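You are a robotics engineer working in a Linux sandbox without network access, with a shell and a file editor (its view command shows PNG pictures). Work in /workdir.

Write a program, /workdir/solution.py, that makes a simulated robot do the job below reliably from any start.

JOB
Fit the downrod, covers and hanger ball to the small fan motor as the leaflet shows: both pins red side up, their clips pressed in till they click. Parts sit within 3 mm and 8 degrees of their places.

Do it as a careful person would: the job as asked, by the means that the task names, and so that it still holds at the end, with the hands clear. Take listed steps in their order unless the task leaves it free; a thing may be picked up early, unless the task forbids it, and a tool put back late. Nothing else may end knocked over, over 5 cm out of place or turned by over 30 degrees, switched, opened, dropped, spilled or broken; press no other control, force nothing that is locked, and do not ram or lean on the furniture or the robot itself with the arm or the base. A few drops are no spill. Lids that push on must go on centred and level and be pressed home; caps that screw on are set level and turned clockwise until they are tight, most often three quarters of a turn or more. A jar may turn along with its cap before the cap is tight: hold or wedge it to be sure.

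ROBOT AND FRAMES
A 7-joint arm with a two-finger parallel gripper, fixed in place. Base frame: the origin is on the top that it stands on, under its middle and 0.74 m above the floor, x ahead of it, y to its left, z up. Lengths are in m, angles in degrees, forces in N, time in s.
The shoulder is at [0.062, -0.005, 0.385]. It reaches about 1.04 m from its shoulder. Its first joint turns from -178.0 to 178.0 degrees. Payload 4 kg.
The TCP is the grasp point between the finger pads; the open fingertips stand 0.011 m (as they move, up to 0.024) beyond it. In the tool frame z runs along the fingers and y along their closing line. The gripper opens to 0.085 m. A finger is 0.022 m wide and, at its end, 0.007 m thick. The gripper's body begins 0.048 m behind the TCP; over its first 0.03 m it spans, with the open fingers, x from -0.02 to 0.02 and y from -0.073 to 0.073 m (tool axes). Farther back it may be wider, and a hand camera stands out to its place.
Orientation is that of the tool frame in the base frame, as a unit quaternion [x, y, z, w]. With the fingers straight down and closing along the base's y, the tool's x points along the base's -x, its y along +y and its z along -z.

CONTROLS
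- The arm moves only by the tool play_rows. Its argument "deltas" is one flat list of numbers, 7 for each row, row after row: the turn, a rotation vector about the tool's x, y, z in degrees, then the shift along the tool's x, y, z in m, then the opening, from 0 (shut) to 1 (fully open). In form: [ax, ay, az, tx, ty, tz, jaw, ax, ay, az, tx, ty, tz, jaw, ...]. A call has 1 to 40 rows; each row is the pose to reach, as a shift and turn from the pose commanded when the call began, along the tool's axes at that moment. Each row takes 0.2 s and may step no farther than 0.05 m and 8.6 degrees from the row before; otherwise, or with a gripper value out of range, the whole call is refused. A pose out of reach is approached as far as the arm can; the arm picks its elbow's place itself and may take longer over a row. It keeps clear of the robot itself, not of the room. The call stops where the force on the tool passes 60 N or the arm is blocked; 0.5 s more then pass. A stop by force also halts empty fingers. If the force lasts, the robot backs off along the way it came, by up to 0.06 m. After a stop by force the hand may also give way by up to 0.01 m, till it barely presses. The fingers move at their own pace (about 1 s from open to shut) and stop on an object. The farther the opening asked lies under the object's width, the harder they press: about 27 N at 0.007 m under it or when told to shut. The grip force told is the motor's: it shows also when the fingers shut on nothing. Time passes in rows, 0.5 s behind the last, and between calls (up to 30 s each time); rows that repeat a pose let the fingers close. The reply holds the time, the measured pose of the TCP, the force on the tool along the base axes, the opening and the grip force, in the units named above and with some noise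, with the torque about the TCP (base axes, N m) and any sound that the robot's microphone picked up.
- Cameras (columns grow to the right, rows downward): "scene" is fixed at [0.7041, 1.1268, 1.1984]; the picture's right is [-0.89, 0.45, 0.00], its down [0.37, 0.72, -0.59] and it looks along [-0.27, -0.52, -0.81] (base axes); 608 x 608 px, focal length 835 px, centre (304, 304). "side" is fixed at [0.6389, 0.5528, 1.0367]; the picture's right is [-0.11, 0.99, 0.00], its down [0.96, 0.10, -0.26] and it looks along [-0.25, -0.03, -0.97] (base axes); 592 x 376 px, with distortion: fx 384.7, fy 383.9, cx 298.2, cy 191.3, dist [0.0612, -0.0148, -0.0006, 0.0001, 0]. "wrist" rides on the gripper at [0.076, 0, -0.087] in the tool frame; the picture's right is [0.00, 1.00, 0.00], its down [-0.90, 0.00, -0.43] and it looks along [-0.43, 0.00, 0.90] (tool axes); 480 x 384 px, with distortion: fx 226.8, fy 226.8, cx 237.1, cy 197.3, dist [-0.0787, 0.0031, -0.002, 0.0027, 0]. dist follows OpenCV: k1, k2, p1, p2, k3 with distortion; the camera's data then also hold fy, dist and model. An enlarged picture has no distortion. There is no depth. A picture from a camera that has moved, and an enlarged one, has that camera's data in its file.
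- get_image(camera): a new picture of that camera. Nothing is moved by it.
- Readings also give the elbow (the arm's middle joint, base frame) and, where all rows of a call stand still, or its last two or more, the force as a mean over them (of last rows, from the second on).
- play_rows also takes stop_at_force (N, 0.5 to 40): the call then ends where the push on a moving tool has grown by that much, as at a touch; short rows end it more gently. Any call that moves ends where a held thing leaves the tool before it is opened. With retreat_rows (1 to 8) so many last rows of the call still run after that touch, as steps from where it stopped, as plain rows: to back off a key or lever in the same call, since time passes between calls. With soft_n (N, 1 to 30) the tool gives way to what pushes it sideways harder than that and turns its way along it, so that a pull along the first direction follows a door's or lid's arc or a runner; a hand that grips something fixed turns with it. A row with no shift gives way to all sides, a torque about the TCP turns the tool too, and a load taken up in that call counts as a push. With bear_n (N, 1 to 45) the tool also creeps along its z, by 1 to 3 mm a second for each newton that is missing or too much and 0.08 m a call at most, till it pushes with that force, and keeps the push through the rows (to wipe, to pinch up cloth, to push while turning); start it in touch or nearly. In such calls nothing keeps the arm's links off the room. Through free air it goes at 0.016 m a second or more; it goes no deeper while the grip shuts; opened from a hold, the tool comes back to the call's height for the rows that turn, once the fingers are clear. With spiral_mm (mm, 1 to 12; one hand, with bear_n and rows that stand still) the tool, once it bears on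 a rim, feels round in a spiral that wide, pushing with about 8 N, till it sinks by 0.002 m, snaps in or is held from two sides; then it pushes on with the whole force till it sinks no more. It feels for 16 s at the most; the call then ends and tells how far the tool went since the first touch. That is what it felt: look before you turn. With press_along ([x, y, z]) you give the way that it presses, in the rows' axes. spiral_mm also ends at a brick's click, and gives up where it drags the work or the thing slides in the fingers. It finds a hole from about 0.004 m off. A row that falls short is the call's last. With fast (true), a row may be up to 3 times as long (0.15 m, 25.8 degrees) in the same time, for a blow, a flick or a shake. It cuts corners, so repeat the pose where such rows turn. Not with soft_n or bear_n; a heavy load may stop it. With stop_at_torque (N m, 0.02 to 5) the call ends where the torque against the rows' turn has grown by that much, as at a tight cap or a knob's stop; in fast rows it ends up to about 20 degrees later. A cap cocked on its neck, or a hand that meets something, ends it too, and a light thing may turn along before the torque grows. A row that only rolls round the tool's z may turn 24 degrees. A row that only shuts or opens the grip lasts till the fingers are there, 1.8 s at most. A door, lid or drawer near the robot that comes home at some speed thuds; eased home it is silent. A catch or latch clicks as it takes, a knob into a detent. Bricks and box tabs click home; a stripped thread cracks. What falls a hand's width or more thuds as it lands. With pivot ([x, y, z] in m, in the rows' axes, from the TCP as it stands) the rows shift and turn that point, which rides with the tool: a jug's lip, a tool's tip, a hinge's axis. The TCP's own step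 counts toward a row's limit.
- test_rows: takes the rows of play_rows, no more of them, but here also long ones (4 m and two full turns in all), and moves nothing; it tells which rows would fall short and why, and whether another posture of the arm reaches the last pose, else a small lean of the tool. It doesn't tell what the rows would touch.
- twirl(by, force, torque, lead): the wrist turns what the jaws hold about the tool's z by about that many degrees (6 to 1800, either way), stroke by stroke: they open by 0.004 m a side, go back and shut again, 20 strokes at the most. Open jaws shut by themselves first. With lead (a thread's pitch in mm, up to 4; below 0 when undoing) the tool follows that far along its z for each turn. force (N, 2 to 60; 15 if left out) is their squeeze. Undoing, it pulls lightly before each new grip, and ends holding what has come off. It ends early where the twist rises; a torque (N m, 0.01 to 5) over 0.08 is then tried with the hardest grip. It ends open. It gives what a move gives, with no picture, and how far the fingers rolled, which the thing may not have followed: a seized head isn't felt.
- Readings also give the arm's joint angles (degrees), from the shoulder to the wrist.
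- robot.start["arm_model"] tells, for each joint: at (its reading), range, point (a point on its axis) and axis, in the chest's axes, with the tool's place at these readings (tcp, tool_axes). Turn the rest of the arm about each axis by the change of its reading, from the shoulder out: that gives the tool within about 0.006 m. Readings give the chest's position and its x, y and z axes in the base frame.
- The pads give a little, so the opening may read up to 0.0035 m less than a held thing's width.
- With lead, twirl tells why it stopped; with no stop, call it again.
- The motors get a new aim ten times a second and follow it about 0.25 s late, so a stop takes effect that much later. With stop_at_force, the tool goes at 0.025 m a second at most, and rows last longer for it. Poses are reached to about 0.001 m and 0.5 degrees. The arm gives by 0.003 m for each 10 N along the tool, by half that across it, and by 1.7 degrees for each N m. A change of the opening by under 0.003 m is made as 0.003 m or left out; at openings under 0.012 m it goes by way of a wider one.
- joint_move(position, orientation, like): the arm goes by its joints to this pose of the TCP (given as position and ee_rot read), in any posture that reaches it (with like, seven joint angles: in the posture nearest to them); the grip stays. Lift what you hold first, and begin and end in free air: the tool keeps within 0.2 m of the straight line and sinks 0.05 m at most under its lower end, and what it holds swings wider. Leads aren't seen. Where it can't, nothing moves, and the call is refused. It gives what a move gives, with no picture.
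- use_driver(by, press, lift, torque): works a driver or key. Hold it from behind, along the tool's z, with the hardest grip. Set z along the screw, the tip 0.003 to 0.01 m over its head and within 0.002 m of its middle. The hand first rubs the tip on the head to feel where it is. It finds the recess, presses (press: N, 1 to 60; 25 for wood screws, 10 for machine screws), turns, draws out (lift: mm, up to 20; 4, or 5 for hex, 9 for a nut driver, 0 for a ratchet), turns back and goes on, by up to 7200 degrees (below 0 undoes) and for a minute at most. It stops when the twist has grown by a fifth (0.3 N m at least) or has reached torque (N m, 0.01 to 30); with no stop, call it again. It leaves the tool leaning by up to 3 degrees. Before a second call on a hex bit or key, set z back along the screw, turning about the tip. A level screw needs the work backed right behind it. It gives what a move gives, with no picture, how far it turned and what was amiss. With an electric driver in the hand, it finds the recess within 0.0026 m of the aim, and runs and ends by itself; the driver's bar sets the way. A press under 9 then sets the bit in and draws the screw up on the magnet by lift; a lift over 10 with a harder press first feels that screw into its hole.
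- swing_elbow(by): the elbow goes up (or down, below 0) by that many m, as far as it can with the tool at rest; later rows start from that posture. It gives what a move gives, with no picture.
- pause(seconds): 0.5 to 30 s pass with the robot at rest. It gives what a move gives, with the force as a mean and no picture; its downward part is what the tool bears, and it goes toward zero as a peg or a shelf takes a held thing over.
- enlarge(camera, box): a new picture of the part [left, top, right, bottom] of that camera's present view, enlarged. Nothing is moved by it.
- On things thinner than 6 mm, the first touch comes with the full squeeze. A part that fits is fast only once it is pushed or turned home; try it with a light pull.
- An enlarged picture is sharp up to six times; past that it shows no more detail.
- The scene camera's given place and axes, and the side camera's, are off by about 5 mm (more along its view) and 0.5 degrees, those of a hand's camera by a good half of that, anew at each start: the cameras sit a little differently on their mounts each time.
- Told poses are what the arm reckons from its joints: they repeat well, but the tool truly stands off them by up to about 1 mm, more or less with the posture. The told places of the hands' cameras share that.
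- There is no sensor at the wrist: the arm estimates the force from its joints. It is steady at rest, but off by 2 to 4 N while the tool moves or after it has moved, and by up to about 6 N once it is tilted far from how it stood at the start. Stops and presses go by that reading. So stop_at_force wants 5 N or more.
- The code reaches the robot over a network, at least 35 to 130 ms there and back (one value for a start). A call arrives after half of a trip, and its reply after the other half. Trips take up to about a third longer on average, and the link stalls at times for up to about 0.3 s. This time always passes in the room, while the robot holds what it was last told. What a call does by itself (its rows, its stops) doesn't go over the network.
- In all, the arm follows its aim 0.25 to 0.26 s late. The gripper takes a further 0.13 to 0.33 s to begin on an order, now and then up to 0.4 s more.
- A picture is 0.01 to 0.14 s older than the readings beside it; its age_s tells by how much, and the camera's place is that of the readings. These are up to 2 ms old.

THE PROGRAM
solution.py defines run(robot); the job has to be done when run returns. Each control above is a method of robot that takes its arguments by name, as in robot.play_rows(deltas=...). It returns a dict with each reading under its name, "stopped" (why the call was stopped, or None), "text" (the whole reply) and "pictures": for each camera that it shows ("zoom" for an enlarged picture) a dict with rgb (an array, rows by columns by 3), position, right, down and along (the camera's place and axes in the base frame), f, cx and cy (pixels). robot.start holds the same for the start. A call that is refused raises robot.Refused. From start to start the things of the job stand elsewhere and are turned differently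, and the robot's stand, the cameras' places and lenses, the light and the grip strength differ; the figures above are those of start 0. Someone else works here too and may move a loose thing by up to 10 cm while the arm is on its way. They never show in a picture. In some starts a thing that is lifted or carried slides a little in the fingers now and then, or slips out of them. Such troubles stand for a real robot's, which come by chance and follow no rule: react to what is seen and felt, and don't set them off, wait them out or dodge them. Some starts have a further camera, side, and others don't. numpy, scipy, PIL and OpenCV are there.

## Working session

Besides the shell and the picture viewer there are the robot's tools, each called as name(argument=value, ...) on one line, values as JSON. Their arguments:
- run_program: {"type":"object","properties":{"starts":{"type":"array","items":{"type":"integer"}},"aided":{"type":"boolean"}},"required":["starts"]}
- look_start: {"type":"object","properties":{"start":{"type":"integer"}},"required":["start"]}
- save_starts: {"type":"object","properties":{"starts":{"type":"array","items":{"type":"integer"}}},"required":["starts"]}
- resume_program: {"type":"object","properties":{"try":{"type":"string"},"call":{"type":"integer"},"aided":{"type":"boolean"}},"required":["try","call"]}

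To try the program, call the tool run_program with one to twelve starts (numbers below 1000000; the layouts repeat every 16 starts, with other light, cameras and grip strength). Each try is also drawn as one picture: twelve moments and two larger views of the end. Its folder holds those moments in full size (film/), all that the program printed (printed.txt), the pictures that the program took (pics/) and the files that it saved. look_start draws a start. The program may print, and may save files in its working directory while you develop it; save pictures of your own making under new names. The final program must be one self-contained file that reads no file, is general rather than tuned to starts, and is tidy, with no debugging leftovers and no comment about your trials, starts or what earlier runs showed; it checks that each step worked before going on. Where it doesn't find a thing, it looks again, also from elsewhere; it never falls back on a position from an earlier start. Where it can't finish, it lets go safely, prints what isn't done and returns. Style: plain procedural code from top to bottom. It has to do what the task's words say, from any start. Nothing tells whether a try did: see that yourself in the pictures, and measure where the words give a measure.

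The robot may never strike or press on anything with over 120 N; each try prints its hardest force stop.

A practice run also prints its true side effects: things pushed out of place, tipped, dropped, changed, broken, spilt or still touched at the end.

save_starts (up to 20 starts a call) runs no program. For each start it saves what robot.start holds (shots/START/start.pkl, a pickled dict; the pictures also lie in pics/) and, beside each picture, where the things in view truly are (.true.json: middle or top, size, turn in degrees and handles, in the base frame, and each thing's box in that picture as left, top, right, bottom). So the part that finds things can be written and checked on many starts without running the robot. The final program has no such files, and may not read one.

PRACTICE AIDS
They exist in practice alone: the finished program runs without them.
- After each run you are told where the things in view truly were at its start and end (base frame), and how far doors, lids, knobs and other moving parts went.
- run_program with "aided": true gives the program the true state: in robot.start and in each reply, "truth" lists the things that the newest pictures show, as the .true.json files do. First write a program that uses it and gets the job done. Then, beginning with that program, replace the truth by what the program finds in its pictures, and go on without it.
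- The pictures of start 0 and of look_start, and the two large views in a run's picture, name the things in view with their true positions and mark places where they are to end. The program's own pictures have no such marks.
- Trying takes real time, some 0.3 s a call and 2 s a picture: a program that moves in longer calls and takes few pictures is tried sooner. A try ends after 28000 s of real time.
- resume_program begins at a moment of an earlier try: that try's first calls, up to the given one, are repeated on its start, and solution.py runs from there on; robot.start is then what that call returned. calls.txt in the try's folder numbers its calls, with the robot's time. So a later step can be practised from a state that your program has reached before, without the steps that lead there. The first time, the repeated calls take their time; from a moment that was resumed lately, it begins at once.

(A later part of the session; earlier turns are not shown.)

```bash
cd /workdir; sed -n 305,545p src/h_fit.py
```

```text
    """Takes the open hand away by the clearest of a few straight ways."""
    back, closing = -rig["aim"][:3, 2], rig["aim"][:3, 1]

    def room(way):
        poses = [shift(way * h) @ tool_now() for h in (3, 7, 12, 20, 30, distance)]
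        return sum(min(hand_room(T, rig["width"], ["table"]), 4) for T in poses) - 100 * (not in_reach(poses[-1], 3))

    inward = unit((rig["arm"]["points"][0] - rig["aim"][:3, 3]) * [1, 1, 0])
    ways = [Z, back, unit(back + Z), unit(back + 0.5 * inward), unit(Z + 0.5 * inward), unit(back - 0.5 * back[2] * Z)]
    way = max(ways, key=room)
    glide(shift(10 * unit(way - closing * (way @ closing))) @ rig["aim"], shift(way * distance) @ rig["aim"], pace=8)


def ready_jaws(opening):
    """Orders an opening for the empty hand, once nothing stands between the fingers or close beside them.

    The fingers would leave out a small change, so that is made by way of a wider opening."""
    openings = [opening + 8, opening] if 0.7 < abs(rig["width"] - opening) < 3.5 else [opening]
    for _ in range(5):
        if min(hand_room(tool_now(), width, ["table"]) for width in np.linspace(rig["width"], openings[0], 8)) > 5:
            break
        withdraw(35)
    for opening in openings:
        set_jaws(opening)


def let_go(name):
    """Opens the fingers and takes the hand away.

    For a clip they open no wider than the rod beside it allows, and leave it straight away from the pin, not to roll that."""
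    thing = things[name]
    thing.update(T=pose_of(name), held=False)
    for opening in (5.5, 6.5, 8) if kind(name) == "clip" else (thing["way"]["opening"],):
        if rig["width"] < thing["gripped"] + 2:
            set_jaws(opening)
    if stands_in_pin(name):
        glide(shift(thing["T"][:3, :3] @ [0, 4, 17]) @ rig["aim"], pace=3, stop_at_force=10)
    withdraw()


def as_gripped(name):
    """The pose in which a part is to be taken. A clip that leans in its block is set square, or it would jam there."""
    T = things[name]["T"]
    if kind(name) != "clip" or T[2, 2] < 0.95 or is_entered(name):
        return T
    across = kit()[:3, 0] * np.sign(kit()[:3, 0] @ T[:3, 0])
    return turned_about(T, carry(T, CLIP_FOOT + 5 * Z), aligning(T[:3, 0], across))


def pick(name, way):
    """Comes down on the part and takes it. Returns False if it turns out not to lie as the grip needs it."""
    thing = things[name]
    if kind(name) == "clip":
        look_from(middle_of(name), heading(-thing["T"][:3, 0]), 25, 190)
        look_at_resting(name)
    ready_jaws(way["opening"])
    travel(above(thing["T"] @ way["T"], 45, way))
    for height in (15, 0):
        look_at_resting(name)
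        if np.isinf(cost_of_taking(name, way, as_gripped(name), -0.8)):
            return False
        onto = as_gripped(name) @ way["T"]
        if glide(above(onto, height, way) @ inverse(tool_now()) @ rig["aim"], pace=3 if height else 1.5, stop_at_force=8):
            raise Trouble(f"the hand met something on its way to the {name}")
    in_hand = shift((inverse(tool_now()) @ onto)[:3, 3] * [1, 0, 1]) @ inverse(way["T"])
    set_jaws(max(0.0, way["width"] - 8))
    if rig["width"] > way["width"] + 1:
        glide(rig["aim"], dwell=3)
    if not max(0.5, way["width"] - 4) < rig["width"] < way["width"] + 2.5:
        set_jaws(way["opening"])
        thing["lost"] = True
        raise Trouble(f"the fingers did not close on the {name}")
    thing.update(T=in_hand, anchor=in_hand, held=True, way=way, gripped=rig["width"])
    return True


def lift(name):
    """Lifts the part that was just taken; one that sticks is left where it is."""
    start = rig["aim"]
    freed = start @ shift(0, 0, -30) if things[name]["way"].get("ducks") else shift(0, 0, 14) @ start
    if glide(freed, pace=2.5, stop_at_force=9 if kind(name) == "clip" else 20):
        glide(start, pace=2, stop_at_force=9)
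        let_go(name)
        raise Trouble(f"the {name} sticks")
    glide(shift(0, 0, 16) @ freed, raised(freed, 31), pace=5)
    leave_the_edge(name)
    if not sees_load(name):
        raise Trouble(f"the {name} is not seen in the fingers")


def leave_the_edge(name):
    """Carries a part that was lifted near the table's edge in over the board, as far as the way is clear."""
    start, middle = rig["aim"], middle_of(name)
    steps = [length * turn(Z, azimuth)[:3, 0] for length in (30, 60, 90, 120) for azimuth in range(0, 360, 20)]
    gains = [(safety(middle + step) - safety(middle) - 0.15 * np.linalg.norm(step), shift(step) @ start) for step in steps]
    for T in best_first(gains, 10) if carry(inverse(kit()), middle)[1] < TABLE_EDGE + 95 else []:
        if way_is_clear([T], 12):
            return glide(T, pace=5, stop_at_force=10)


def sidesteps(name, step):
    """Small steps to the sides of a part's way in, first across the edges of the cross holes."""
    first = Z if kind(name) == "pin" else X
    return [step * k * side for k in (1, 2, 3) for side in (first, -first, Y, -Y)]


def lay_down(name, place):
    """Sets the held part down by feel, then looks how it has come to rest."""
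    over_place = shift(0, 0, 45) @ place @ inverse(things[name]["T"])
    if not travel_low(over_place):
        travel(over_place)
    for height in (28, 14) if kind(name) in ("rod", "clip") else (6,):
        sees_load(name)
        steer(name, shift(0, 0, height) @ place, pace=4, stop_at_force=6)
    for aside in [0 * X] + sidesteps(name, 0.5):
        steer(name, shift(0, 0, -0.5) @ place @ shift(aside), pace=1.2, stop_at_force=6)
        if kind(name) != "clip" or pose_of(name)[2, 3] < place[2, 3] + 4:
            break
        steer(name, shift(0, 0, 13) @ place @ shift(aside), pace=2)
    let_go(name)
    if kind(name) != "clip":
        look_from(middle_of(name), outward(middle_of(name)), -10, 260)
        if not recognise(name, things[name]["T"], fallen=True):
            things[name]["lost"] = True


def put_aside(name):
    """Lays the held part down on an open spot: upright if the grip allows that, else as it hangs."""
    part, way = kind(name), present_grip(name)
    for gap, rest in product((0, 12), (rests(part)[0], grounded(part, pose_of(name)))):
        for poses in places(name, rest) if clears_floor(part, shift(0, 0, gap) @ rest, way) else []:
            for _, place in cheapest(poses, lambda T: cost_of_taking(name, way, shift(0, 0, gap) @ T, -0.8), 18):
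                return lay_down(name, shift(0, 0, gap) @ place)
    raise Impasse(f"there is no place to put the {name} down")


def goals_for(name, first, last=0.0):
    """The ways through which the part may go, from so far short of its seat to so far.

    A symmetric part may go in with a spin; a pin that lies rolled in its hole may be left with some of that roll."""
    options = [(0, 0, 0)]
    if things[name]["shape"].get("plain"):
        options = [(0, spin, 0) for spin in range(0, 360, 15)]
    elif name in ("rod", "ball"):
        options = [(abs(wrapped(spin - yaw_of(name))), spin, 0) for spin in (0, 180)]
    elif kind(name) == "pin" and is_entered(name):
        options += [(5 * abs(roll), 0, roll) for roll in range(-150, 151, 15) if abs(roll) < abs(roll_of(name)) - 20]
    stops = list(np.linspace(last, first, int((first - last) / 45) + 2))
    if kind(name) == "clip":
        stops.append(last - 2)
    return [dict(cost=cost, spin=spin, roll=roll, short=last,
                 poses=[seat_of(name, short) @ turn(Z, spin) @ turn(X, roll) for short in stops]) for cost, spin, roll in options]


def aimed(name, way, goal):
    """The grip together with where it is to leave the part. A symmetric part's turn is counted from that goal."""
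    thing, spin = things[name], turn(Z, goal["spin"])
    thing["T"] = thing["T"] @ inverse(spin)
    return dict(way, T=spin @ way["T"], short=goal["short"], roll=goal["roll"])


def exchange(name):
    """Names the other end of the rod its top, or gives the name of the first pin or clip to the second."""
    if name == "rod":
        things[name]["T"] = things[name]["T"] @ shift(0, 0, ROD_LENGTH) @ turn(Y, 180)
    else:
        twin = name.replace("lower", "upper")
        things[name], things[twin] = things[twin], things[name]


def choose_plan(name):
    """A grip, then either the goal to push the part to or the place to lay it down for a better grip.

    As a last resort there is neither: the part is just to be taken out of its corner."""
    if is_entered(name):
        rolled = kind(name) == "pin" and abs(roll_of(name)) > 5
        return plan_taking(name, goals_for(name, max(misfit(name)[0], 0)), False, rolling_grips() if rolled else ())
    choice = not things[name]["held"] and name in ("rod", "lower pin", "lower clip")
    resorts = dict(pin=[(0, True), (14, False), (14, True)], clip=[(6, False), (0, True)]).get(kind(name), [(0, True)])
    for last, relay in [(0, False), *resorts]:
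        for _ in range(1 + choice):
            if plan := plan_taking(name, goals_for(name, HALTS[kind(name)][0], last), relay):
                return plan
            if choice:
                exchange(name)
    if not things[name]["held"]:
        ways = (dict(way, ducks=ducks) for ducks in (False, True) for way in grips(kind(name)))
        for _, way in cheapest(ways, lambda way: cost_of_taking(name, way, things[name]["T"]), 12):
            return way, None, None
    return None


def follow_plan(name, way, goal, place):
    """Takes the part as planned, and lays it down again if that is the plan. Returns whether it is held ready to be fitted."""
    entered = is_entered(name)
    if goal:
        way = aimed(name, way, goal)
    if held():
        things[name].update(way=way, anchor=things[name]["T"])
    elif not pick(name, way):
        return False
    elif not entered:
        lift(name)
    if has_slid(name):
        return False
    if place is not None:
        lay_down(name, place)
    elif goal is None:
        put_aside(name)
    return goal is not None


def fetch(name):
    """Gets the part into a grip in which it can be fitted. Where there is none, it looks at the part anew, once."""
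    looked_anew = False
    for _ in range(12):
        lost = [n for n, thing in things.items() if thing.get("lost")]
        if lost and not held():
            search(lost, [middle_of(n) for n in lost])
        plan = choose_plan(name)
        if plan is None and held():
            free_hand()
        elif plan is None and (looked_anew or is_entered(name)):
            break
        elif plan is None:
            things[name]["lost"] = looked_anew = True
        elif follow_plan(name, *plan):
            return
    raise Impasse(f"there is no way to take the {name}")


# ---------------------------------------------------------------- fitting parts

def push(name, short, force, pace=1.5):
    """Pushes the held part on till it is so far short of its seat. Returns whether it met that force first."""
    way = seat_of(name)[:3, :3] @ way_out(name)
    return glide(shift(way * (short - misfit(name)[0])) @ rig["aim"], pace=pace, stop_at_force=force)


def is_shown(name, tools, joints):
    """Whether the scene camera sees the held part with the tool at the first of these poses, and it can go through them all."""
```

```bash
cd /workdir; cat src/d_arm.py
```

```text
# ---------------------------------------------------------------- the arm's postures and clearance

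def chain(joints):
    """The tool's pose, and each joint's point and axis, at these joint angles."""
    arm, T = rig["arm"], np.eye(4)
    points, axes = [], []
    for point, axis, change in zip(arm["points"], arm["axes"], joints - arm["at"]):
        points.append(carry(T, point))
        axes.append(T[:3, :3] @ axis)
        step = turn(axis, change)
        step[:3, 3] = point - step[:3, :3] @ point
        T = T @ step
    return T @ arm["tool"], np.array(points), np.array(axes)


def beyond_range(joints, margin):
    low, high = rig["arm"]["range"].T
    return joints - np.clip(joints, low + margin, high - margin)


def settle(goal, joints, limits=1.0):
    """Joint angles near the given ones that reach the goal, elbow up and off the joints' ends; None if there are none."""
    for _ in range(40):
        T, points, axes = chain(joints)
        miss = np.r_[T[:3, 3] - goal[:3, 3], 5 * turn_vector(T @ inverse(goal))]
        over = beyond_range(joints, np.array([25, 3, 25, 6, 25, 10, 25]))
        J = np.vstack([np.radians(np.cross(axes, T[:3, 3] - points)).T, 5 * axes.T,
                       0.02 * np.eye(7)[2], 0.1 * limits * np.diag(over != 0), 0.03 * np.eye(7)])
        step = np.linalg.lstsq(J, -np.r_[miss, 0.02 * joints[2], 0.1 * limits * over, np.zeros(7)], rcond=None)[0]
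        joints = joints + step * min(1.0, 20 / (np.abs(step).max() + 1e-9))
        if np.abs(step).max() < 0.3:
            break
    return joints if np.linalg.norm(miss) < 4 and not (limits and beyond_range(joints, 2.5).any()) else None


def stretch(T):
    """How far the wrist is from the shoulder with the tool at T."""
    return float(np.linalg.norm(carry(T, rig["arm"]["wrist"]) - rig["arm"]["points"][1]))


def in_reach(T, spare=6.0):
    return 0.37 * rig["arm"]["span"] < stretch(T) < rig["arm"]["span"] - spare


def postures(goal, near):
    """The postures that reach the goal, the easiest first."""
    if not in_reach(goal, 2.0):
        return []
    outward = heading(carry(goal, rig["arm"]["wrist"]) - rig["arm"]["points"][0])
    plain = settle(goal, np.array([outward, 40, 0, 80, 5, 50, wrapped(heading(goal[:3, 0]) - outward)]), limits=0)
    if plain is None:
        return []
    found = []
    for seed in (wrapped(plain), wrapped(plain * [1, 1, 1, 1, 1, -1, 1] + [0, 0, 0, 0, 180, 0, 180])):
        others = [seed - 360 * np.sign(seed[k]) * np.eye(7)[k] for k in (4, 6) if abs(seed[k]) > 150]
        found += [q for q in (settle(goal, s) for s in [seed] + others) if q is not None and arm_clearance(q) > 0]
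    return sorted(found, key=lambda q: 2 * abs(q[2]) + 0.4 * abs(q[4]) + 0.6 * np.abs(q - near).max())


def kit():
    return things["board"]["T"]


def room_clearance(points):
    """How far points of the kit frame are from the leaflet, the wiring boxes beside the board and the wall."""
    x, y, z = points.T
    leaflet = np.max([np.abs(x) - 265, z - 270, 0.87 * (140 - y) + 0.5 * z], axis=0)
    return np.min([leaflet, np.max([405 - x, 40 - y, z - 45], axis=0), 470 - y], axis=0)


def clearance(points, without=()):
    """The least distance from these points to what stands on the table."""
    if "motor" not in things:
        return float(points[:, 2].min() - 240)
    least = min(room_clearance(carry(inverse(kit()), points)).min(), STAND["distance"](points).min())
    if "table" not in without:
        least = min(least, points[:, 2].min())
    for name, thing in things.items():
        if name not in without and not thing["held"] and not thing.get("lost"):
            middle, radius = thing["shape"]["bound"]
            near = points[np.linalg.norm(points - carry(thing["T"], middle), axis=1) < radius + max(least, 0)]
            if len(near):
                least = min(least, thing["shape"]["distance"](carry(inverse(thing["T"]), near)).min())
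    return float(least)


def links(joints, count):
    """Points along the middle of the upper arm, the forearm and the wrist."""
    T, points, _ = chain(joints)
    corners = [points[1], points[3], points[5], carry(T, [0, 0, -180])]
    return np.vstack([np.linspace(a, b, count) for a, b in zip(corners, corners[1:])])


def arm_clearance(joints):
    return clearance(links(joints, 6)) - 50


def hand_points(width):
    """Points all over the hand and what it holds, in the tool frame."""
    load = [carry(t["T"], t["shape"]["skin"]) for t in things.values() if t["held"]]
    return np.vstack([hand_shape(width)["skin"]] + load)


# ---------------------------------------------------------------- moving

def take_reading(reply):
    T = shift(1000 * np.asarray(reply["position"]))
    T[:3, :3] = Rotation.from_quat(reply["ee_rot"]).as_matrix()
    rig.update(tool=T, width=1000 * reply["width"], joints=np.array(reply["joint angles"], float),
               force=np.array(reply["force"], float), still=False)
    rig["heard"] = rig.get("heard", "") + str(reply.get("heard") or "")
    return reply


def set_up(robot):
    start, model = robot.start, robot.start["arm_model"]
    things.clear()
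    rig.clear()
    take_reading(start)
    chest = shift(1000 * np.asarray(start["chest position"]))
    chest[:3, :3] = np.transpose(start["chest axes"])
    tool = shift(1000 * np.asarray(model["tcp"]))
    tool[:3, :3] = Rotation.from_matrix(np.transpose(model["tool_axes"])).as_matrix()
    tool = chest @ tool
    points = carry(chest, 1000 * np.asarray(model["point"]))
    rig["arm"] = dict(points=points, axes=unit(np.asarray(model["axis"]) @ chest[:3, :3].T), tool=tool,
                      at=np.array(model["at"]), range=np.array(model["range"], float), wrist=carry(inverse(tool), points[5]),
                      span=np.linalg.norm(points[3] - points[1]) + np.linalg.norm(points[5] - points[3]))
    rig["arm"]["range"][1, 0] = -6.0   # farther back the upper arm comes near the pole
    rig.update(robot=robot, aim=tool.copy(), opening=FULL_OPENING, drift=np.eye(4), still=True, barred=[],
               cameras=start["pictures"], mount=inverse(tool) @ camera_pose(start["pictures"]["wrist"]),
               lens=dict(wrist=estimate(np.eye(4), [3, 3, 4, 0.3, 0.3, 0.3]),
                         scene=estimate(np.eye(4), [5, 5, 10, 0.5, 0.5, 0.5])))


def held():
    return next((name for name, thing in things.items() if thing["held"]), None)


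def check_grip(reply):
    """Notices when the held part is no longer between the fingers."""
    name = held()
    if name and ("left the tool" in str(reply["stopped"]) or rig["width"] < max(0.5, things[name]["gripped"] - 4)):
        things[name].update(T=rig["tool"] @ things[name]["T"], held=False, lost=True)
        raise Trouble(f"the {name} slipped out of the fingers")


def steps_through(poses, pace):
    """Steps of pace mm that lead from the first pose straight through the others."""
    steps = []
    for last, goal in zip(poses, poses[1:]):
        D = inverse(last) @ goal
        count = int(max(np.linalg.norm(D[:3, 3]) / pace, np.linalg.norm(turn_vector(D)) / min(7.0, 2 * pace))) + 1
        steps += [last @ shift(D[:3, 3] * k / count) @ turn(turn_vector(D), k / count) for k in range(1, count + 1)]
    return steps


def rows_of(poses):
    offsets = [inverse(rig["aim"]) @ T for T in poses]
    return [float(v) for D in offsets for v in (*turn_vector(D), *D[:3, 3] / 1000, rig["opening"] / FULL_OPENING)]


def glide(*goals, pace=25.0, dwell=0, **how):
    """Moves in straight lines through the goals. Returns why the move stopped early, or None."""
    steps = steps_through([rig["aim"], *goals], pace) + [goals[-1]] * dwell
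    for first in range(0, len(steps), 40):
        poses = steps[first:first + 40]
        reply = take_reading(rig["robot"].play_rows(deltas=rows_of(poses), **how))
        distance, angle = apart(rig["tool"], poses[-1])
        stopped = reply["stopped"] or ("it fell short" if distance > 20 or angle > 6 else None)
        rig["aim"] = (rig["tool"] if stopped or "bear_n" in how else poses[-1]).copy()
        check_grip(reply)
        if stopped:
            return stopped
    return None


def set_jaws(opening):
    """Orders an opening for the empty hand and waits for the fingers."""
    before, rig["opening"] = rig["width"], opening
    if abs(before - opening) > 1:
        glide(rig["aim"])
    for _ in range(3):
        if opening > before + 2 and abs(rig["width"] - opening) > 1.5:
            glide(rig["aim"], dwell=2)


def raised(T, height):
    """T lifted by so much, and drawn in or pushed out as far as the arm's reach asks."""
    T = shift(0, 0, height) @ T
    outward = unit((carry(T, rig["arm"]["wrist"]) - rig["arm"]["points"][1]) * [1, 1, 0])
    for _ in range(20 if height else 0):
        if not in_reach(T):
            T = shift(outward * (5 if stretch(T) < 0.6 * rig["arm"]["span"] else -5)) @ T
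    return T


def joint_path(first, last, step):
    return np.linspace(first, last, int(np.abs(last - first).max() / step) + 4)


def swing_is_clear(first, last, points, wide=False):
    """Whether turning all joints evenly from one posture to the other keeps clear and near the straight line.

    A wide berth is kept all the way; a narrow one may shrink towards the ends."""
    path = joint_path(first, last, 3)
    poses = [chain(q)[0] for q in path]
    track = np.array([T[:3, 3] for T in poses])
    line = np.linspace(track[0], track[-1], 20)
    if np.linalg.norm(track[:, None] - line, axis=2).min(axis=1).max() > 170:
        return False
    if track[:, 2].min() < min(track[0, 2], track[-1, 2]) - 40:
        return False
    if np.ptp(track[:, :2], axis=0).max() > 80 and min(carry(T, points)[:, 2].min() for T in poses) < OVER_LOOSE_PARTS:
        return False
    arm_room, length = min(0.0, arm_clearance(first) - 1), sum(sum(apart(A, B)) for A, B in zip(poses, poses[1:]))
    for T, q in zip(poses, path):
        from_ends = min(sum(apart(T, end)) for end in (poses[0], poses[-1]))
        berth = min(48, 8 + length / 4) if wide else min(18, 8 + from_ends / 5)
        if clearance(carry(T, points)) < berth or arm_clearance(q) < arm_room:
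            return False
    return True


def climb(T, joints, level, points):
    """Poses from T up to this level, the hand getting more upright if it has to, and the last posture; None if barred."""
    height = level - T[2, 3]
    if height <= 0:
        return [T], joints
    room, erect = min(3.0, clearance(carry(T, points)) - 0.5), turn_vector(aligning(T[:3, 2], -Z))
    for share in (0, 0.4, 0.8):
        poses = [T, raised(T, min(40.0, 0.4 * height)), raised(turned_about(T, T[:3, 3], turn(erect, share)), height)]
        end = settle_near(poses[-1], joints)
        if end is not None and not beyond_range(end, 2).any() and all(
                clearance(carry(step, points)) > room for step in steps_through(poses, 15)):
            return poses, end
    return None


def routes(goal):
    """Ways to the goal: the poses to rise through, the postures to swing through and the poses to come down through."""
    points, ends, climbs = hand_points(rig["width"]), postures(goal, rig["joints"]), {}
    choices = product(range(len(ends)), (1, 2, 3), (True, False))
    for rank, hops, wide in sorted(choices, key=lambda choice: np.dot(choice, [1.5, 1, -1.2])):
        for level in (0, *range(130, 431, 30)):
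            for T, joints in (rig["aim"], rig["joints"]), (goal, ends[rank]):
                if (level, *joints) not in climbs:
                    climbs[level, *joints] = climb(T, joints, level, points)
            up, down = climbs[level, *rig["joints"]], climbs[level, *ends[rank]]
            stops = np.linspace(up[1], down[1], hops + 1) if up and down else []
            if len(stops) and all(swing_is_clear(p, q, points, wide) for p, q in zip(stops, stops[1:])):
                yield up[0][1:], [(chain(q)[0], q) for q in stops[1:-1]] + [(down[0][-1], down[1])], down[0][-2::-1]
                break


def settle_near(goal, joints):
    """The posture in which a short straight move from these joint angles ends."""
    for _ in range(14):
        T, points, axes = chain(joints)
        miss, over = np.r_[T[:3, 3] - goal[:3, 3], 5 * turn_vector(T @ inverse(goal))], beyond_range(joints, 4)
        J = np.vstack([np.radians(np.cross(axes, T[:3, 3] - points)).T, 5 * axes.T, np.diag(over != 0), 0.3 * np.eye(7)])
        step = np.linalg.lstsq(J, -np.r_[miss, over, np.zeros(7)], rcond=None)[0]
        joints = joints + step * min(1.0, 12 / (np.abs(step).max() + 1e-9))
    return joints if np.linalg.norm(miss) < 5 else None


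def way_is_clear(poses, room):
    """Whether the arm can go straight through the poses from where it is, and the hand keeps this room on the way."""
    points, joints = hand_points(rig["width"]), rig["joints"]
    arm_room = min(5.0, arm_clearance(joints) - 1)
    for T in steps_through([rig["aim"], *poses], 15):
        joints = settle_near(T, joints) if in_reach(T, 3) and clearance(carry(T, points)) > room else None
        if joints is None or beyond_range(joints, 3).any() or arm_clearance(joints) < arm_room:
            return False
    return True


def swing(T, joints):
    """Turns the joints to this pose and posture; if that is refused, goes by rows or in halves. Returns whether the arm could."""
    robot = rig["robot"]
    try:
        reply = take_reading(robot.joint_move(position=(T[:3, 3] / 1000).tolist(), like=joints.tolist(),
                                              orientation=Rotation.from_matrix(T[:3, :3]).as_quat().tolist()))
        rig["aim"] = T.copy() if apart(rig["tool"], T)[0] < 5 else rig["tool"].copy()
        check_grip(reply)
        stopped = reply["stopped"]
    except robot.Refused:
        poses = [chain(q)[0] for q in joint_path(rig["joints"], joints, 12)[1:-1]] + [T]
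        if "fall short" in robot.test_rows(deltas=rows_of(poses))["text"]:
            half, before = (joints - rig["joints"]) / 2, rig["joints"]
            if np.abs(half).max() < 30 or not swing(chain(before + half)[0], before + half):
                return False
            return np.abs(before + half - rig["joints"]).max() < 25 and swing(T, joints)
        stopped = glide(*poses)
    rig["drift"] = np.eye(4)
    if stopped:
        raise Trouble("the arm was stopped on its way")
    return True


def stand_tall():
    """Lifts the hand high and turns it upright. Returns whether that changed anything."""
    points = hand_points(rig["width"])
    up = climb(rig["aim"], rig["joints"], 350, points)
    if up is None:
        return False
    top = up[0][-1]
    upright = raised(turned_about(top, top[:3, 3], aligning(top[:3, 2], -Z)), 20)
    if sum(apart(upright, rig["aim"])) < 30 or any(clearance(carry(T, points)) < 15 for T in steps_through([top, upright], 15)):
        return False
    glide(*up[0][1:], upright)
    return True


def travel_low(goal):
    """Goes to the goal straight and low, so that what is held can't fall far. Returns False if there is no such way."""
    start = rig["aim"]
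    turned_first, turned_last = shift(start[:3, 3] - goal[:3, 3]) @ goal, shift(goal[:3, 3] - start[:3, 3]) @ start
    for height, between in product((0, 25, 50), ([], [turned_first], [turned_last])):
        poses = [*(raised(T, height) for T in (start, *between, goal)), goal]
        if way_is_clear(poses, 12):
            return not glide(*poses, pace=5, stop_at_force=12)
    return False


def travel(goal):
    """Goes to the goal over everything that stands on the table; where there is no way, from higher up."""
    for _ in range(8):
        start = rig["aim"]
        for up, hops, down in routes(goal):
            if up:
                glide(*up)
            if swing_is_clear(rig["joints"], hops[0][1], hand_points(rig["width"])) and all(swing(*hop) for hop in hops):
                if down:
                    glide(*down)
                if apart(goal, rig["tool"])[0] < 6:
                    return
            if rig["aim"] is not start:
                break
        else:
            if not stand_tall():
                break
    rig["barred"].append(goal)
    raise Trouble("the arm found no clear way")


# ---------------------------------------------------------------- taking pictures

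def come_to_rest():
    if not rig["still"]:
        check_grip(take_reading(rig["robot"].pause(seconds=0.6)))
        rig["still"] = True


def snapshot(camera):
    come_to_rest()
    return make_view(rig["robot"].get_image(camera=camera)["pictures"][camera], camera)


def enlargement(camera, box):
    come_to_rest()
    return rig["robot"].enlarge(camera=camera, box=[int(v) for v in np.round(box)])["pictures"]["zoom"]


def close_up(camera, point, size):
    """An enlarged view that takes in about size mm around a point."""
    come_to_rest()
    whole = rig["cameras"][camera]
    told = rig["tool"] @ rig["mount"] if camera == "wrist" else camera_pose(whole)
    local = carry(inverse(told @ rig["lens"][camera]["T"]), point)
    flat = np.clip(local[:2] / max(local[2], 1.0), -1.3, 1.3)
    bend = whole["dist"][0] if whole.get("dist") is not None else 0.0
    frame = np.array(whole["rgb"].shape[1::-1], float)
    half = frame / 2 * np.clip(size * whole["f"] / max(local[2], 1.0) / frame[1], 1 / 6, 0.9)
    middle = np.clip(whole["f"] * flat * (1 + bend * flat @ flat) + [whole["cx"], whole["cy"]], half, frame - half)
    view = make_view(enlargement(camera, np.r_[middle - half, middle + half]), camera)
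    if camera == "wrist":
        rig["tool"] = view["tool"].copy()
    return view


def mosaic():
    """One sharp view of all that the wrist camera sees beyond the fingers, put together from four enlargements."""
    frame = np.tile(rig["cameras"]["wrist"]["rgb"].shape[1::-1], 2)
    pictures = [enlargement("wrist", frame * [u, v, u + 0.37, v + 0.37]) for u in (0.15, 0.48) for v in (0, 0.33)]
    f = pictures[0]["f"]
    starts = np.array([(-p["cx"] * f / p["f"], -p["cy"] * f / p["f"]) for p in pictures])
    ends = starts + [frame[:2] * f / p["f"] for p in pictures]
    corner = np.sort(starts, axis=0)[1]
    size = tuple((np.sort(ends, axis=0)[-2] - corner).astype(int).tolist())
    total, weights = 0.0, 0.0
    for picture, start in zip(pictures, starts):
        k, rgb = f / picture["f"], np.ascontiguousarray(picture["rgb"])
        into = np.c_[k * np.eye(2), start - corner + (k - 1) / 2]
        ramps = [np.minimum(np.arange(n), np.arange(n)[::-1]).clip(0, 25) ** 2 + 1.0 for n in rgb.shape[:2]]
        weight = cv2.warpAffine(np.outer(*ramps).astype(np.float32), into, size)[..., None] + 1e-6
        total = total + weight * cv2.warpAffine(rgb, into, size, borderMode=cv2.BORDER_REPLICATE)
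        weights = weights + weight
    return make_view(dict(pictures[0], rgb=total / weights + 0.5, cx=-corner[0], cy=-corner[1]), "wrist")


def looking_at(point, azimuth, lean, distance):
    """The tool's pose that puts the point in the middle of the wrist picture."""
    return shift(point) @ hand_turn(azimuth, lean) @ shift(-carry(rig["mount"], [0, 0, distance]))


def can_stand(T, room, width=None, without=()):
    points = carry(T, hand_points(rig["width"] if width is None else width))
    return in_reach(T) and clearance(points, without) > room and bool(postures(T, rig["joints"]))


def look_from(point, azimuth, lean, distance):
    """Brings the wrist camera to look at the point, as nearly from the given side as the arm and the room allow."""
    options = [(abs(a) / 3 + abs(b) + c / 3, a, b, c) for a in range(-180, 180, 15)
               for b in range(-50, 41, 10) for c in (0, 30, 70, 120, 180) if abs(lean + b) <= 56]
    poses = (looking_at(point, azimuth + a, lean + b, distance + c) for _, a, b, c in sorted(options))
    for T in islice((T for T in poses if can_stand(T, 22)), 0, 60, 20):
        with suppress(Trouble):
            return travel(T)
    raise Trouble("the camera can't be brought there")
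```

```bash
cd /workdir; cat src/e_plan.py
```

```text
# ---------------------------------------------------------------- choosing grips

# How a part may rest on a level top, as turns about its y: first as it is needed, then ever farther from that.
TILTS = dict(rod=(0, 90), pin=(-6.6, 90), clip=(0, 90, -90), cover=(0, 96.5), ring=(0,), canopy=(0, 51, 180), ball=(0, 103, 180))


def kind(name):
    return name.split()[-1]


def grounded(part, T):
    """The part turned as T turns it, with its middle over the origin and its lowest point level with that."""
    middle = carry(T, SHAPES[part]["bound"][0])
    return shift(-middle[0], -middle[1], -carry(T, SHAPES[part]["skin"])[:, 2].min()) @ T


def rests(part):
    return [grounded(part, turn(Y, tilt)) for tilt in TILTS[part]]


def grip(rotation, point, across, depth, width, opening, cost=0.0, makeshift=False):
    """A way to hold a part: the point, in the part's frame, lies so far across the pads and so deep between them.

    A makeshift grip only serves to bring the part to a better place."""
    pinch = np.array([across, 0, fingertip(width) - depth])
    return dict(T=shift(point) @ rotation @ shift(-pinch), pinch=pinch, width=width, opening=opening, cost=cost,
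                makeshift=makeshift, tight=False)


def present_grip(name):
    """The grip in which the held part is seen to be."""
    return dict(things[name]["way"], T=inverse(things[name]["T"]), slack=1.0)


def head_grip(roll, side, lean, depth, skew=0, outward=0.0):
    """By two sides of a pin's head, the pads ending flush with it or so much farther out."""
    flush = 11 - (5 - depth * np.sin(np.radians(lean))) / np.cos(np.radians(lean))
    return grip(turn(X, roll) @ hand_turn(90 - 90 * side + skew, side * lean), (5.5 + outward, 0, 0), -side * flush * (lean >= 0),
                depth, (14 if roll % 180 else 12) + abs(skew) / 11, 24 + abs(skew) / 8,
                abs(lean) / 4 - 4 * depth + 5 * abs(skew) + 10 * outward, skew != 0)


def pin_grips():
    """By two sides of the head; by the head's ends, over the shank; or by the shank."""
    ways = []
    for roll, side in product((0, 90, 180, 270), (1, -1)):
        for lean, depth, skew in product((-45, -35, -25, -12, 0, 10, 18, 25, 35, 50), (3, 1.5, 0, -1.5), (0, -25, 25)):
            ways.append(head_grip(roll, side, lean, depth, skew))
        for lean, across in product((0, 15, 25, 35, 45, 55, 65), (-9, -6, -1, 1, 6, 9)):
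            ways.append(grip(turn(X, roll + (90 - lean if roll % 180 else lean)) @ hand_turn(90 * side), (5.5, 0, 0), across,
                             -4.3 if lean == 45 else -3.7, 11, 22, 20 + abs(lean - 40) / 2 + abs(across), True))
        for lean, low in product((-35, -45, -55), (-2.5, -1.5)):
            ways.append(grip(turn(X, roll) @ hand_turn(90 - 90 * side, side * lean), carry(turn(X, roll), (-21, 0, low)),
                             -11 * side, 0, 6, 20, 60 + low))
    for roll, side, lean, along, depth in product(range(0, 360, 15), (1, -1), (-40, -20, 0, 20, 40), (-14, -22, -32), (3, 1.2)):
        ways.append(grip(turn(X, roll) @ hand_turn(90 - 90 * side, side * lean), (along, 0, 0), 8 * side * np.sign(lean),
                         depth, 6, 16, 130 + abs(lean) / 2 - along - 5 * depth, True))
    return ways


def rolling_grips():
    """By the outer end of the head of a pin in its hole, which leaves room to roll the hand with it.

    Such a pin can't pop out, so the pads need not be square to the head."""
    ways = []
    for aslant, lean, roll, side in product((0, 15, -15, 30, -30), (18, 25, 10, 35), (0, 90, 180, 270), (1, -1)):
        way = head_grip(roll, side, lean, 2.5, outward=3.5)
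        ways.append(dict(way, T=turn(X, aslant) @ way["T"], width=way["width"] + abs(aslant) / 12, opening=21 + abs(aslant) / 10,
                         cost=way["cost"] + 3 * abs(aslant)))
    return ways


def clip_grips():
    """By the faces of the loop, with a corner of the pads, from the side to which it bulges."""
    ways = []
    for side, lean, y, z in product((1, -1), (0, 12, 25, 32, 40), (-6, -2, 1, 2.5, 3.5, 4.5, 5.5), (27, 29, 31, 32.5, 34)):
        way = grip(hand_turn(90 * side, side * lean), (0, y, z), -11 * side, 0, WIRE, 13)
        across, _, along = carry(inverse(way["T"]), SHAPES["clip"]["lines"][:, :3]).T
        ways.append(dict(way, cost=40 - np.sum((np.abs(across) < 11) & (along < fingertip(WIRE)))))
    return ways


def loop_pinches():
    """Ways to come down round the outer part of a clip's loop, for which there is room even beside the rod."""
    return [grip(hand_turn(90 * side, side * lean), (0, y, 33), -11 * side, 0, 7, 7.5, 10 * y + lean / 3)
            for y, lean, side in product((4.5, 5.5, 6.5), (12, 25, 32, 40), (1, -1))]


def fingertip_presses(slant, gap):
    """Ways to set the fingertips, so far apart, on a clip's loop, whose top lies at this slant from the pin's axis."""
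    top = CLIP_PIVOT + np.linalg.norm(CLIP_TOP - CLIP_PIVOT) * Z
    ways = [grip(hand_turn(90 + 90 * side, side * lean), top, -across * side, 0, gap, gap, 3 * lean + across + 6 * (side < 0))
            for lean, across, side in product((0, 4, 7, 10), (0, 4, 7), (1, -1))]
    return [dict(way, T=turned_about(way["T"], CLIP_PIVOT, turn(X, slant))) for way in ways]


@cache
def grips(part):
    """The ways to hold a part, the best first. Tight ones, for want of room, open less and go nearer to things."""
    around, steep, across = range(0, 360, 15), (-55, -45, -35, 35, 45), (-115, -90, -65, 65, 90, 115)
    if part == "rod":
        ways = [grip(hand_turn(a, lean), (0, 0, 136), 0, 12, 21.3, 40, abs(lean) + abs(wrapped(a, 180)) / 3)
                for a in around for lean in (0, -12, -24)]
        ways += [grip(hand_turn(a, lean), (0, 0, 128), 0, 1.5, 21.3, 36, 90) for a in range(0, 360, 5) for lean in steep]
        ways += [grip(hand_turn(a, lean), (0, 0, 76), 0, 3, 21.3, 36, 150, True) for a in range(0, 360, 10) for lean in across]
    elif part == "ball":
        ways = [grip(hand_turn(a, lean), (0, 0, 41), 0, 11, 32, 50, abs(lean)) for a in around for lean in (0, -12, -24)]
        ways += [grip(hand_turn(a, lean), (0, 0, 39), 0, 6, 32, 50, 40 + abs(lean)) for a in around for lean in steep]
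        ways += [grip(hand_turn(a, lean), (0, 0, 17), 0, 4, 45.5, 64, 200, True) for a in around for lean in (-135, -145, 135, 145)]
        ways += [grip(hand_turn(a, lean), (0, 0, 33), 0, 5, 32, 50, 150, True) for a in around for lean in across]
    elif part == "cover":
        ways = [grip(hand_turn(a, lean), (0, 0, 74.5), -4, 8, 36, 56, abs(lean + 42)) for a in around for lean in (-42, -50)]
        ways += [grip(hand_turn(a, lean), (0, 0, 75), 0, 5, 36, 56, 150, True) for a in around for lean in across]
    elif part == "ring":
        ways = [grip(hand_turn(a, lean), (0, 0, 2), -10.5, 0.5, 58, 76, abs(lean + 44)) for a in around for lean in (-44, -52)]
    elif part == "canopy":
        ways = [grip(turn(Z, a) @ turn(Y, 16) @ hand_turn(side, lean), carry(turn(Z, a), (56.5, 0, 45)), 0, 7, 3.8, 20, abs(lean))
                for a in around for side in (90, 270) for lean in (0, -15)]
    elif part == "clip":
        ways = clip_grips()
    else:
        ways = pin_grips()
    ways += [dict(way, opening=way["width"] + 6, cost=way["cost"] + 250, tight=True) for way in ways if part != "clip"]
    return sorted(ways, key=lambda way: way["cost"])


def floor_distance(part, T):
    """How far a part at T is off the board and the table; below zero, how deep it is in them."""
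    points = carry(inverse(kit()) @ T, SHAPES[part]["skin"])
    return float(min(SHAPES["board"]["distance"](points).min(), points[:, 2].min()))


def hand_room(T, width, without):
    return clearance(carry(T, hand_shape(width)["skin"]), without)


def points_down(T):
    return T[2, 2] < -0.45


def above(T, height, way):
    """The tool's pose from which it comes down on T in the plane of its pads; under an overhang, at last along its fingers."""
    along = min(height, 45) if way.get("ducks") else 0
    return shift((height - along) * unit(Z - T[2, 1] * T[:3, 1])) @ T @ shift(0, 0, -along)


def awkwardness(T):
    """How strained the arm's easiest posture is; much more near a pose to which no way was found before."""
    strains = [abs(q[2]) + 0.15 * abs(q[4]) + 0.15 * abs(q[6]) + 2 * max(0, 25 - q[3]) + np.abs(beyond_range(q, 15)).sum()
               for q in postures(T, rig["joints"])]
    return min(strains, default=np.inf) + 300 * sum(sum(apart(T, pose)) < 20 for pose in rig["barred"])


def cost_of_taking(name, way, pose, margin=0.0):
    """How awkward it is for the open hand to come down on the part at this pose; infinite if it can't."""
    T = pose @ way["T"]
    if not (points_down(T) and in_reach(T, 6 + 3 * margin) and in_reach(above(T, 45, way), 6 + 3 * margin)):
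        return np.inf
    gap, margin = floor_distance(kind(name), pose), margin - 0.6 * way["tight"]
    T = shift(0, 0, -gap * (abs(gap) < 2.5)) @ T   # a part that seems all but to touch the floor does
    clear = (min(hand_room(T, w, [name]) for w in (way["width"], way["opening"])) > 1.0 + margin
             and hand_room(T, way["opening"], [name, "board", "table"]) > 2.5 + margin
             and all(hand_room(above(T, h, way), way["opening"], [name]) > 4 + 3 * min(margin, 0) for h in range(15, 200, 18)))
    return way["cost"] + max(awkwardness(T), awkwardness(above(T, 45, way))) if clear else np.inf


def cheapest(options, cost, tries):
    """The first few options whose cost is finite, as pairs of cost and option, the cheapest first."""
    rated = ((c, option) for option in options if np.isfinite(c := cost(option)))
    return sorted(islice(rated, tries), key=lambda pair: pair[0])


def cost_of_fitting(name, way, goal, known):
    """How awkward it is to bring the part through the goal's poses with this grip; infinite if it can't be done."""
    tools, slack = [pose @ way["T"] for pose in goal["poses"]], way.get("slack", 0.0)
    key = tuple(np.round(tools[0].ravel(), 2))
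    if key not in known:
        clear = not way["makeshift"] and all(points_down(T) and in_reach(T, 6 - 3 * slack) for T in tools)
        clear = clear and all(hand_room(T, way["width"], [name]) > 0.6 - slack for T in tools)
        clear = clear and hand_room(tools[0], way["width"] + 3.5, [name]) > -0.7 - slack
        known[key] = max(awkwardness(T) for T in tools) if clear else np.inf
    return goal["cost"] + known[key]


def is_vacant(name, T):
    """Whether nothing else is known to be where this part would be."""
    column = carry(T, SHAPES[kind(name)]["bound"][0]) + np.outer(range(-8, 9, 4), Z)
    return clearance(column, [name, "board", "table", "holders"]) > 2


def holder_poses(name):
    """The poses that the part would have in the kit's holders for it, as far as these are empty."""
    poses = dict(rod=[shift(*ROD_HOLDER, BOARD_TOP) @ turn(Z, 25)],
                 clip=[shift(*block, 13.7) @ shift(-CLIP_FOOT) for block in CLIP_BLOCKS])
    return [kit() @ T for T in poses.get(kind(name), []) if is_vacant(name, kit() @ T)]


def safety(point):
    """How far a point is from where a dropped part would do harm: the table's edge, the motor's rim or a waiting clip."""
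    x, y, _ = carry(inverse(kit()), point)
    clips = [np.linalg.norm((thing["T"][:3, 3] - point)[:2]) for name, thing in things.items()
             if kind(name) == "clip" and not thing["held"]]
    return min(y - TABLE_EDGE, np.hypot(x, y) - 75, 1.5 * min(clips, default=np.inf) + 20, 115)


def free_spots(name):
    """Open places on the board, in easy reach, the roomiest first."""
    spots = []
    for x, y in product(range(-320, 321, 20), range(-140, 81, 20)):
        spot = carry(kit(), [x, y, BOARD_TOP])
        room = clearance(spot[None] + [0, 0, 12], [name, "board", "table"])
        far = np.linalg.norm((spot - rig["arm"]["points"][0])[:2]) / rig["arm"]["span"]
        if room > things[name]["shape"]["bound"][1] + 8:
            way_there = np.linalg.norm(spot - pose_of(name)[:3, 3])
            spots.append((min(room, safety(spot) - 20) - 300 * max(0, abs(far - 0.72) - 0.1) - 0.05 * way_there, spot))
    apart_spots = []
    for _, spot in sorted(spots, key=lambda pair: -pair[0]):
        if all(np.linalg.norm(spot - other) > 55 for other in apart_spots):
            apart_spots.append(spot)
    return apart_spots


def places(name, rest):
    """For each spot, the poses in which the part may be laid down so. An upright rod or clip goes into its holder."""
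    if kind(name) == "clip" and rest[2, 2] > 0.999:
        return [[T, turned_about(T, carry(T, CLIP_FOOT), turn(Z, 180))] for T in holder_poses(name)]
    spots = [T[:3, 3] for T in holder_poses(name) if rest[2, 2] > 0.999] + free_spots(name)[:8]
    return [[shift(spot) @ turn(Z, yaw) @ rest for yaw in range(0, 360, 20)] for spot in spots]


def clears_floor(part, rest, way):
    T = rest @ way["T"]
    return points_down(T) and (part == "clip" or carry(T, hand_shape(way["opening"])["skin"])[:, 2].min() > 0.4)


def plan_taking(name, goals, relay=True, more_ways=()):
    """A grip and the goal that it leads to; or, failing that, a grip and a place to lay the part down first.

    A held part keeps its grip. Returns None if there is no plan."""
    part, pose, known = kind(name), pose_of(name), {}
    ways = sorted([*grips(part), *more_ways], key=lambda way: way["cost"])

    def best_goal(way):
        return min(((cost_of_fitting(name, way, goal, known), goal) for goal in goals), key=lambda pair: pair[0])

    def taking(at, rest, tries):
        """The grips that can take the part at a pose and then fit it or, given a rest, lay it down so."""
        in_hand = at is pose and things[name]["held"]

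        def cost(way):
            if not points_down(at @ way["T"]) or rest is not None and not clears_floor(part, rest, way):
                return np.inf
            onward = best_goal(way)[0] if rest is None else 0.0
            return onward if in_hand or np.isinf(onward) else onward + cost_of_taking(name, way, at)
        return cheapest([present_grip(name)] if in_hand else ways, cost, tries)

    for _, way in taking(pose, None, 24):
        return way, best_goal(way)[1], None
    if not relay or not any(np.isfinite(best_goal(way)[0]) for way in ways):
        return None
    upright, *fallen = rests(part)[:1 if part in ("rod", "clip") else 2]
    steps = [(upright, None), (grounded(part, pose), upright)]
    for rest, next_rest in steps + [step for T in fallen for step in ((T, upright), (grounded(part, pose), T))]:
        firsts = taking(pose, rest, 40)
        for poses in places(name, rest) if firsts else []:
            plans = []
            for place in poses:
                for cost, (first, way) in cheapest(firsts, lambda f: cost_of_taking(name, f[1], place, -0.8), 1):
                    plans += [(first + cost + onward, way, place) for onward, _ in taking(place, next_rest, 1)]
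            if plans:
                _, way, place = min(plans, key=lambda plan: plan[0])
                return way, None, place
    return None
```

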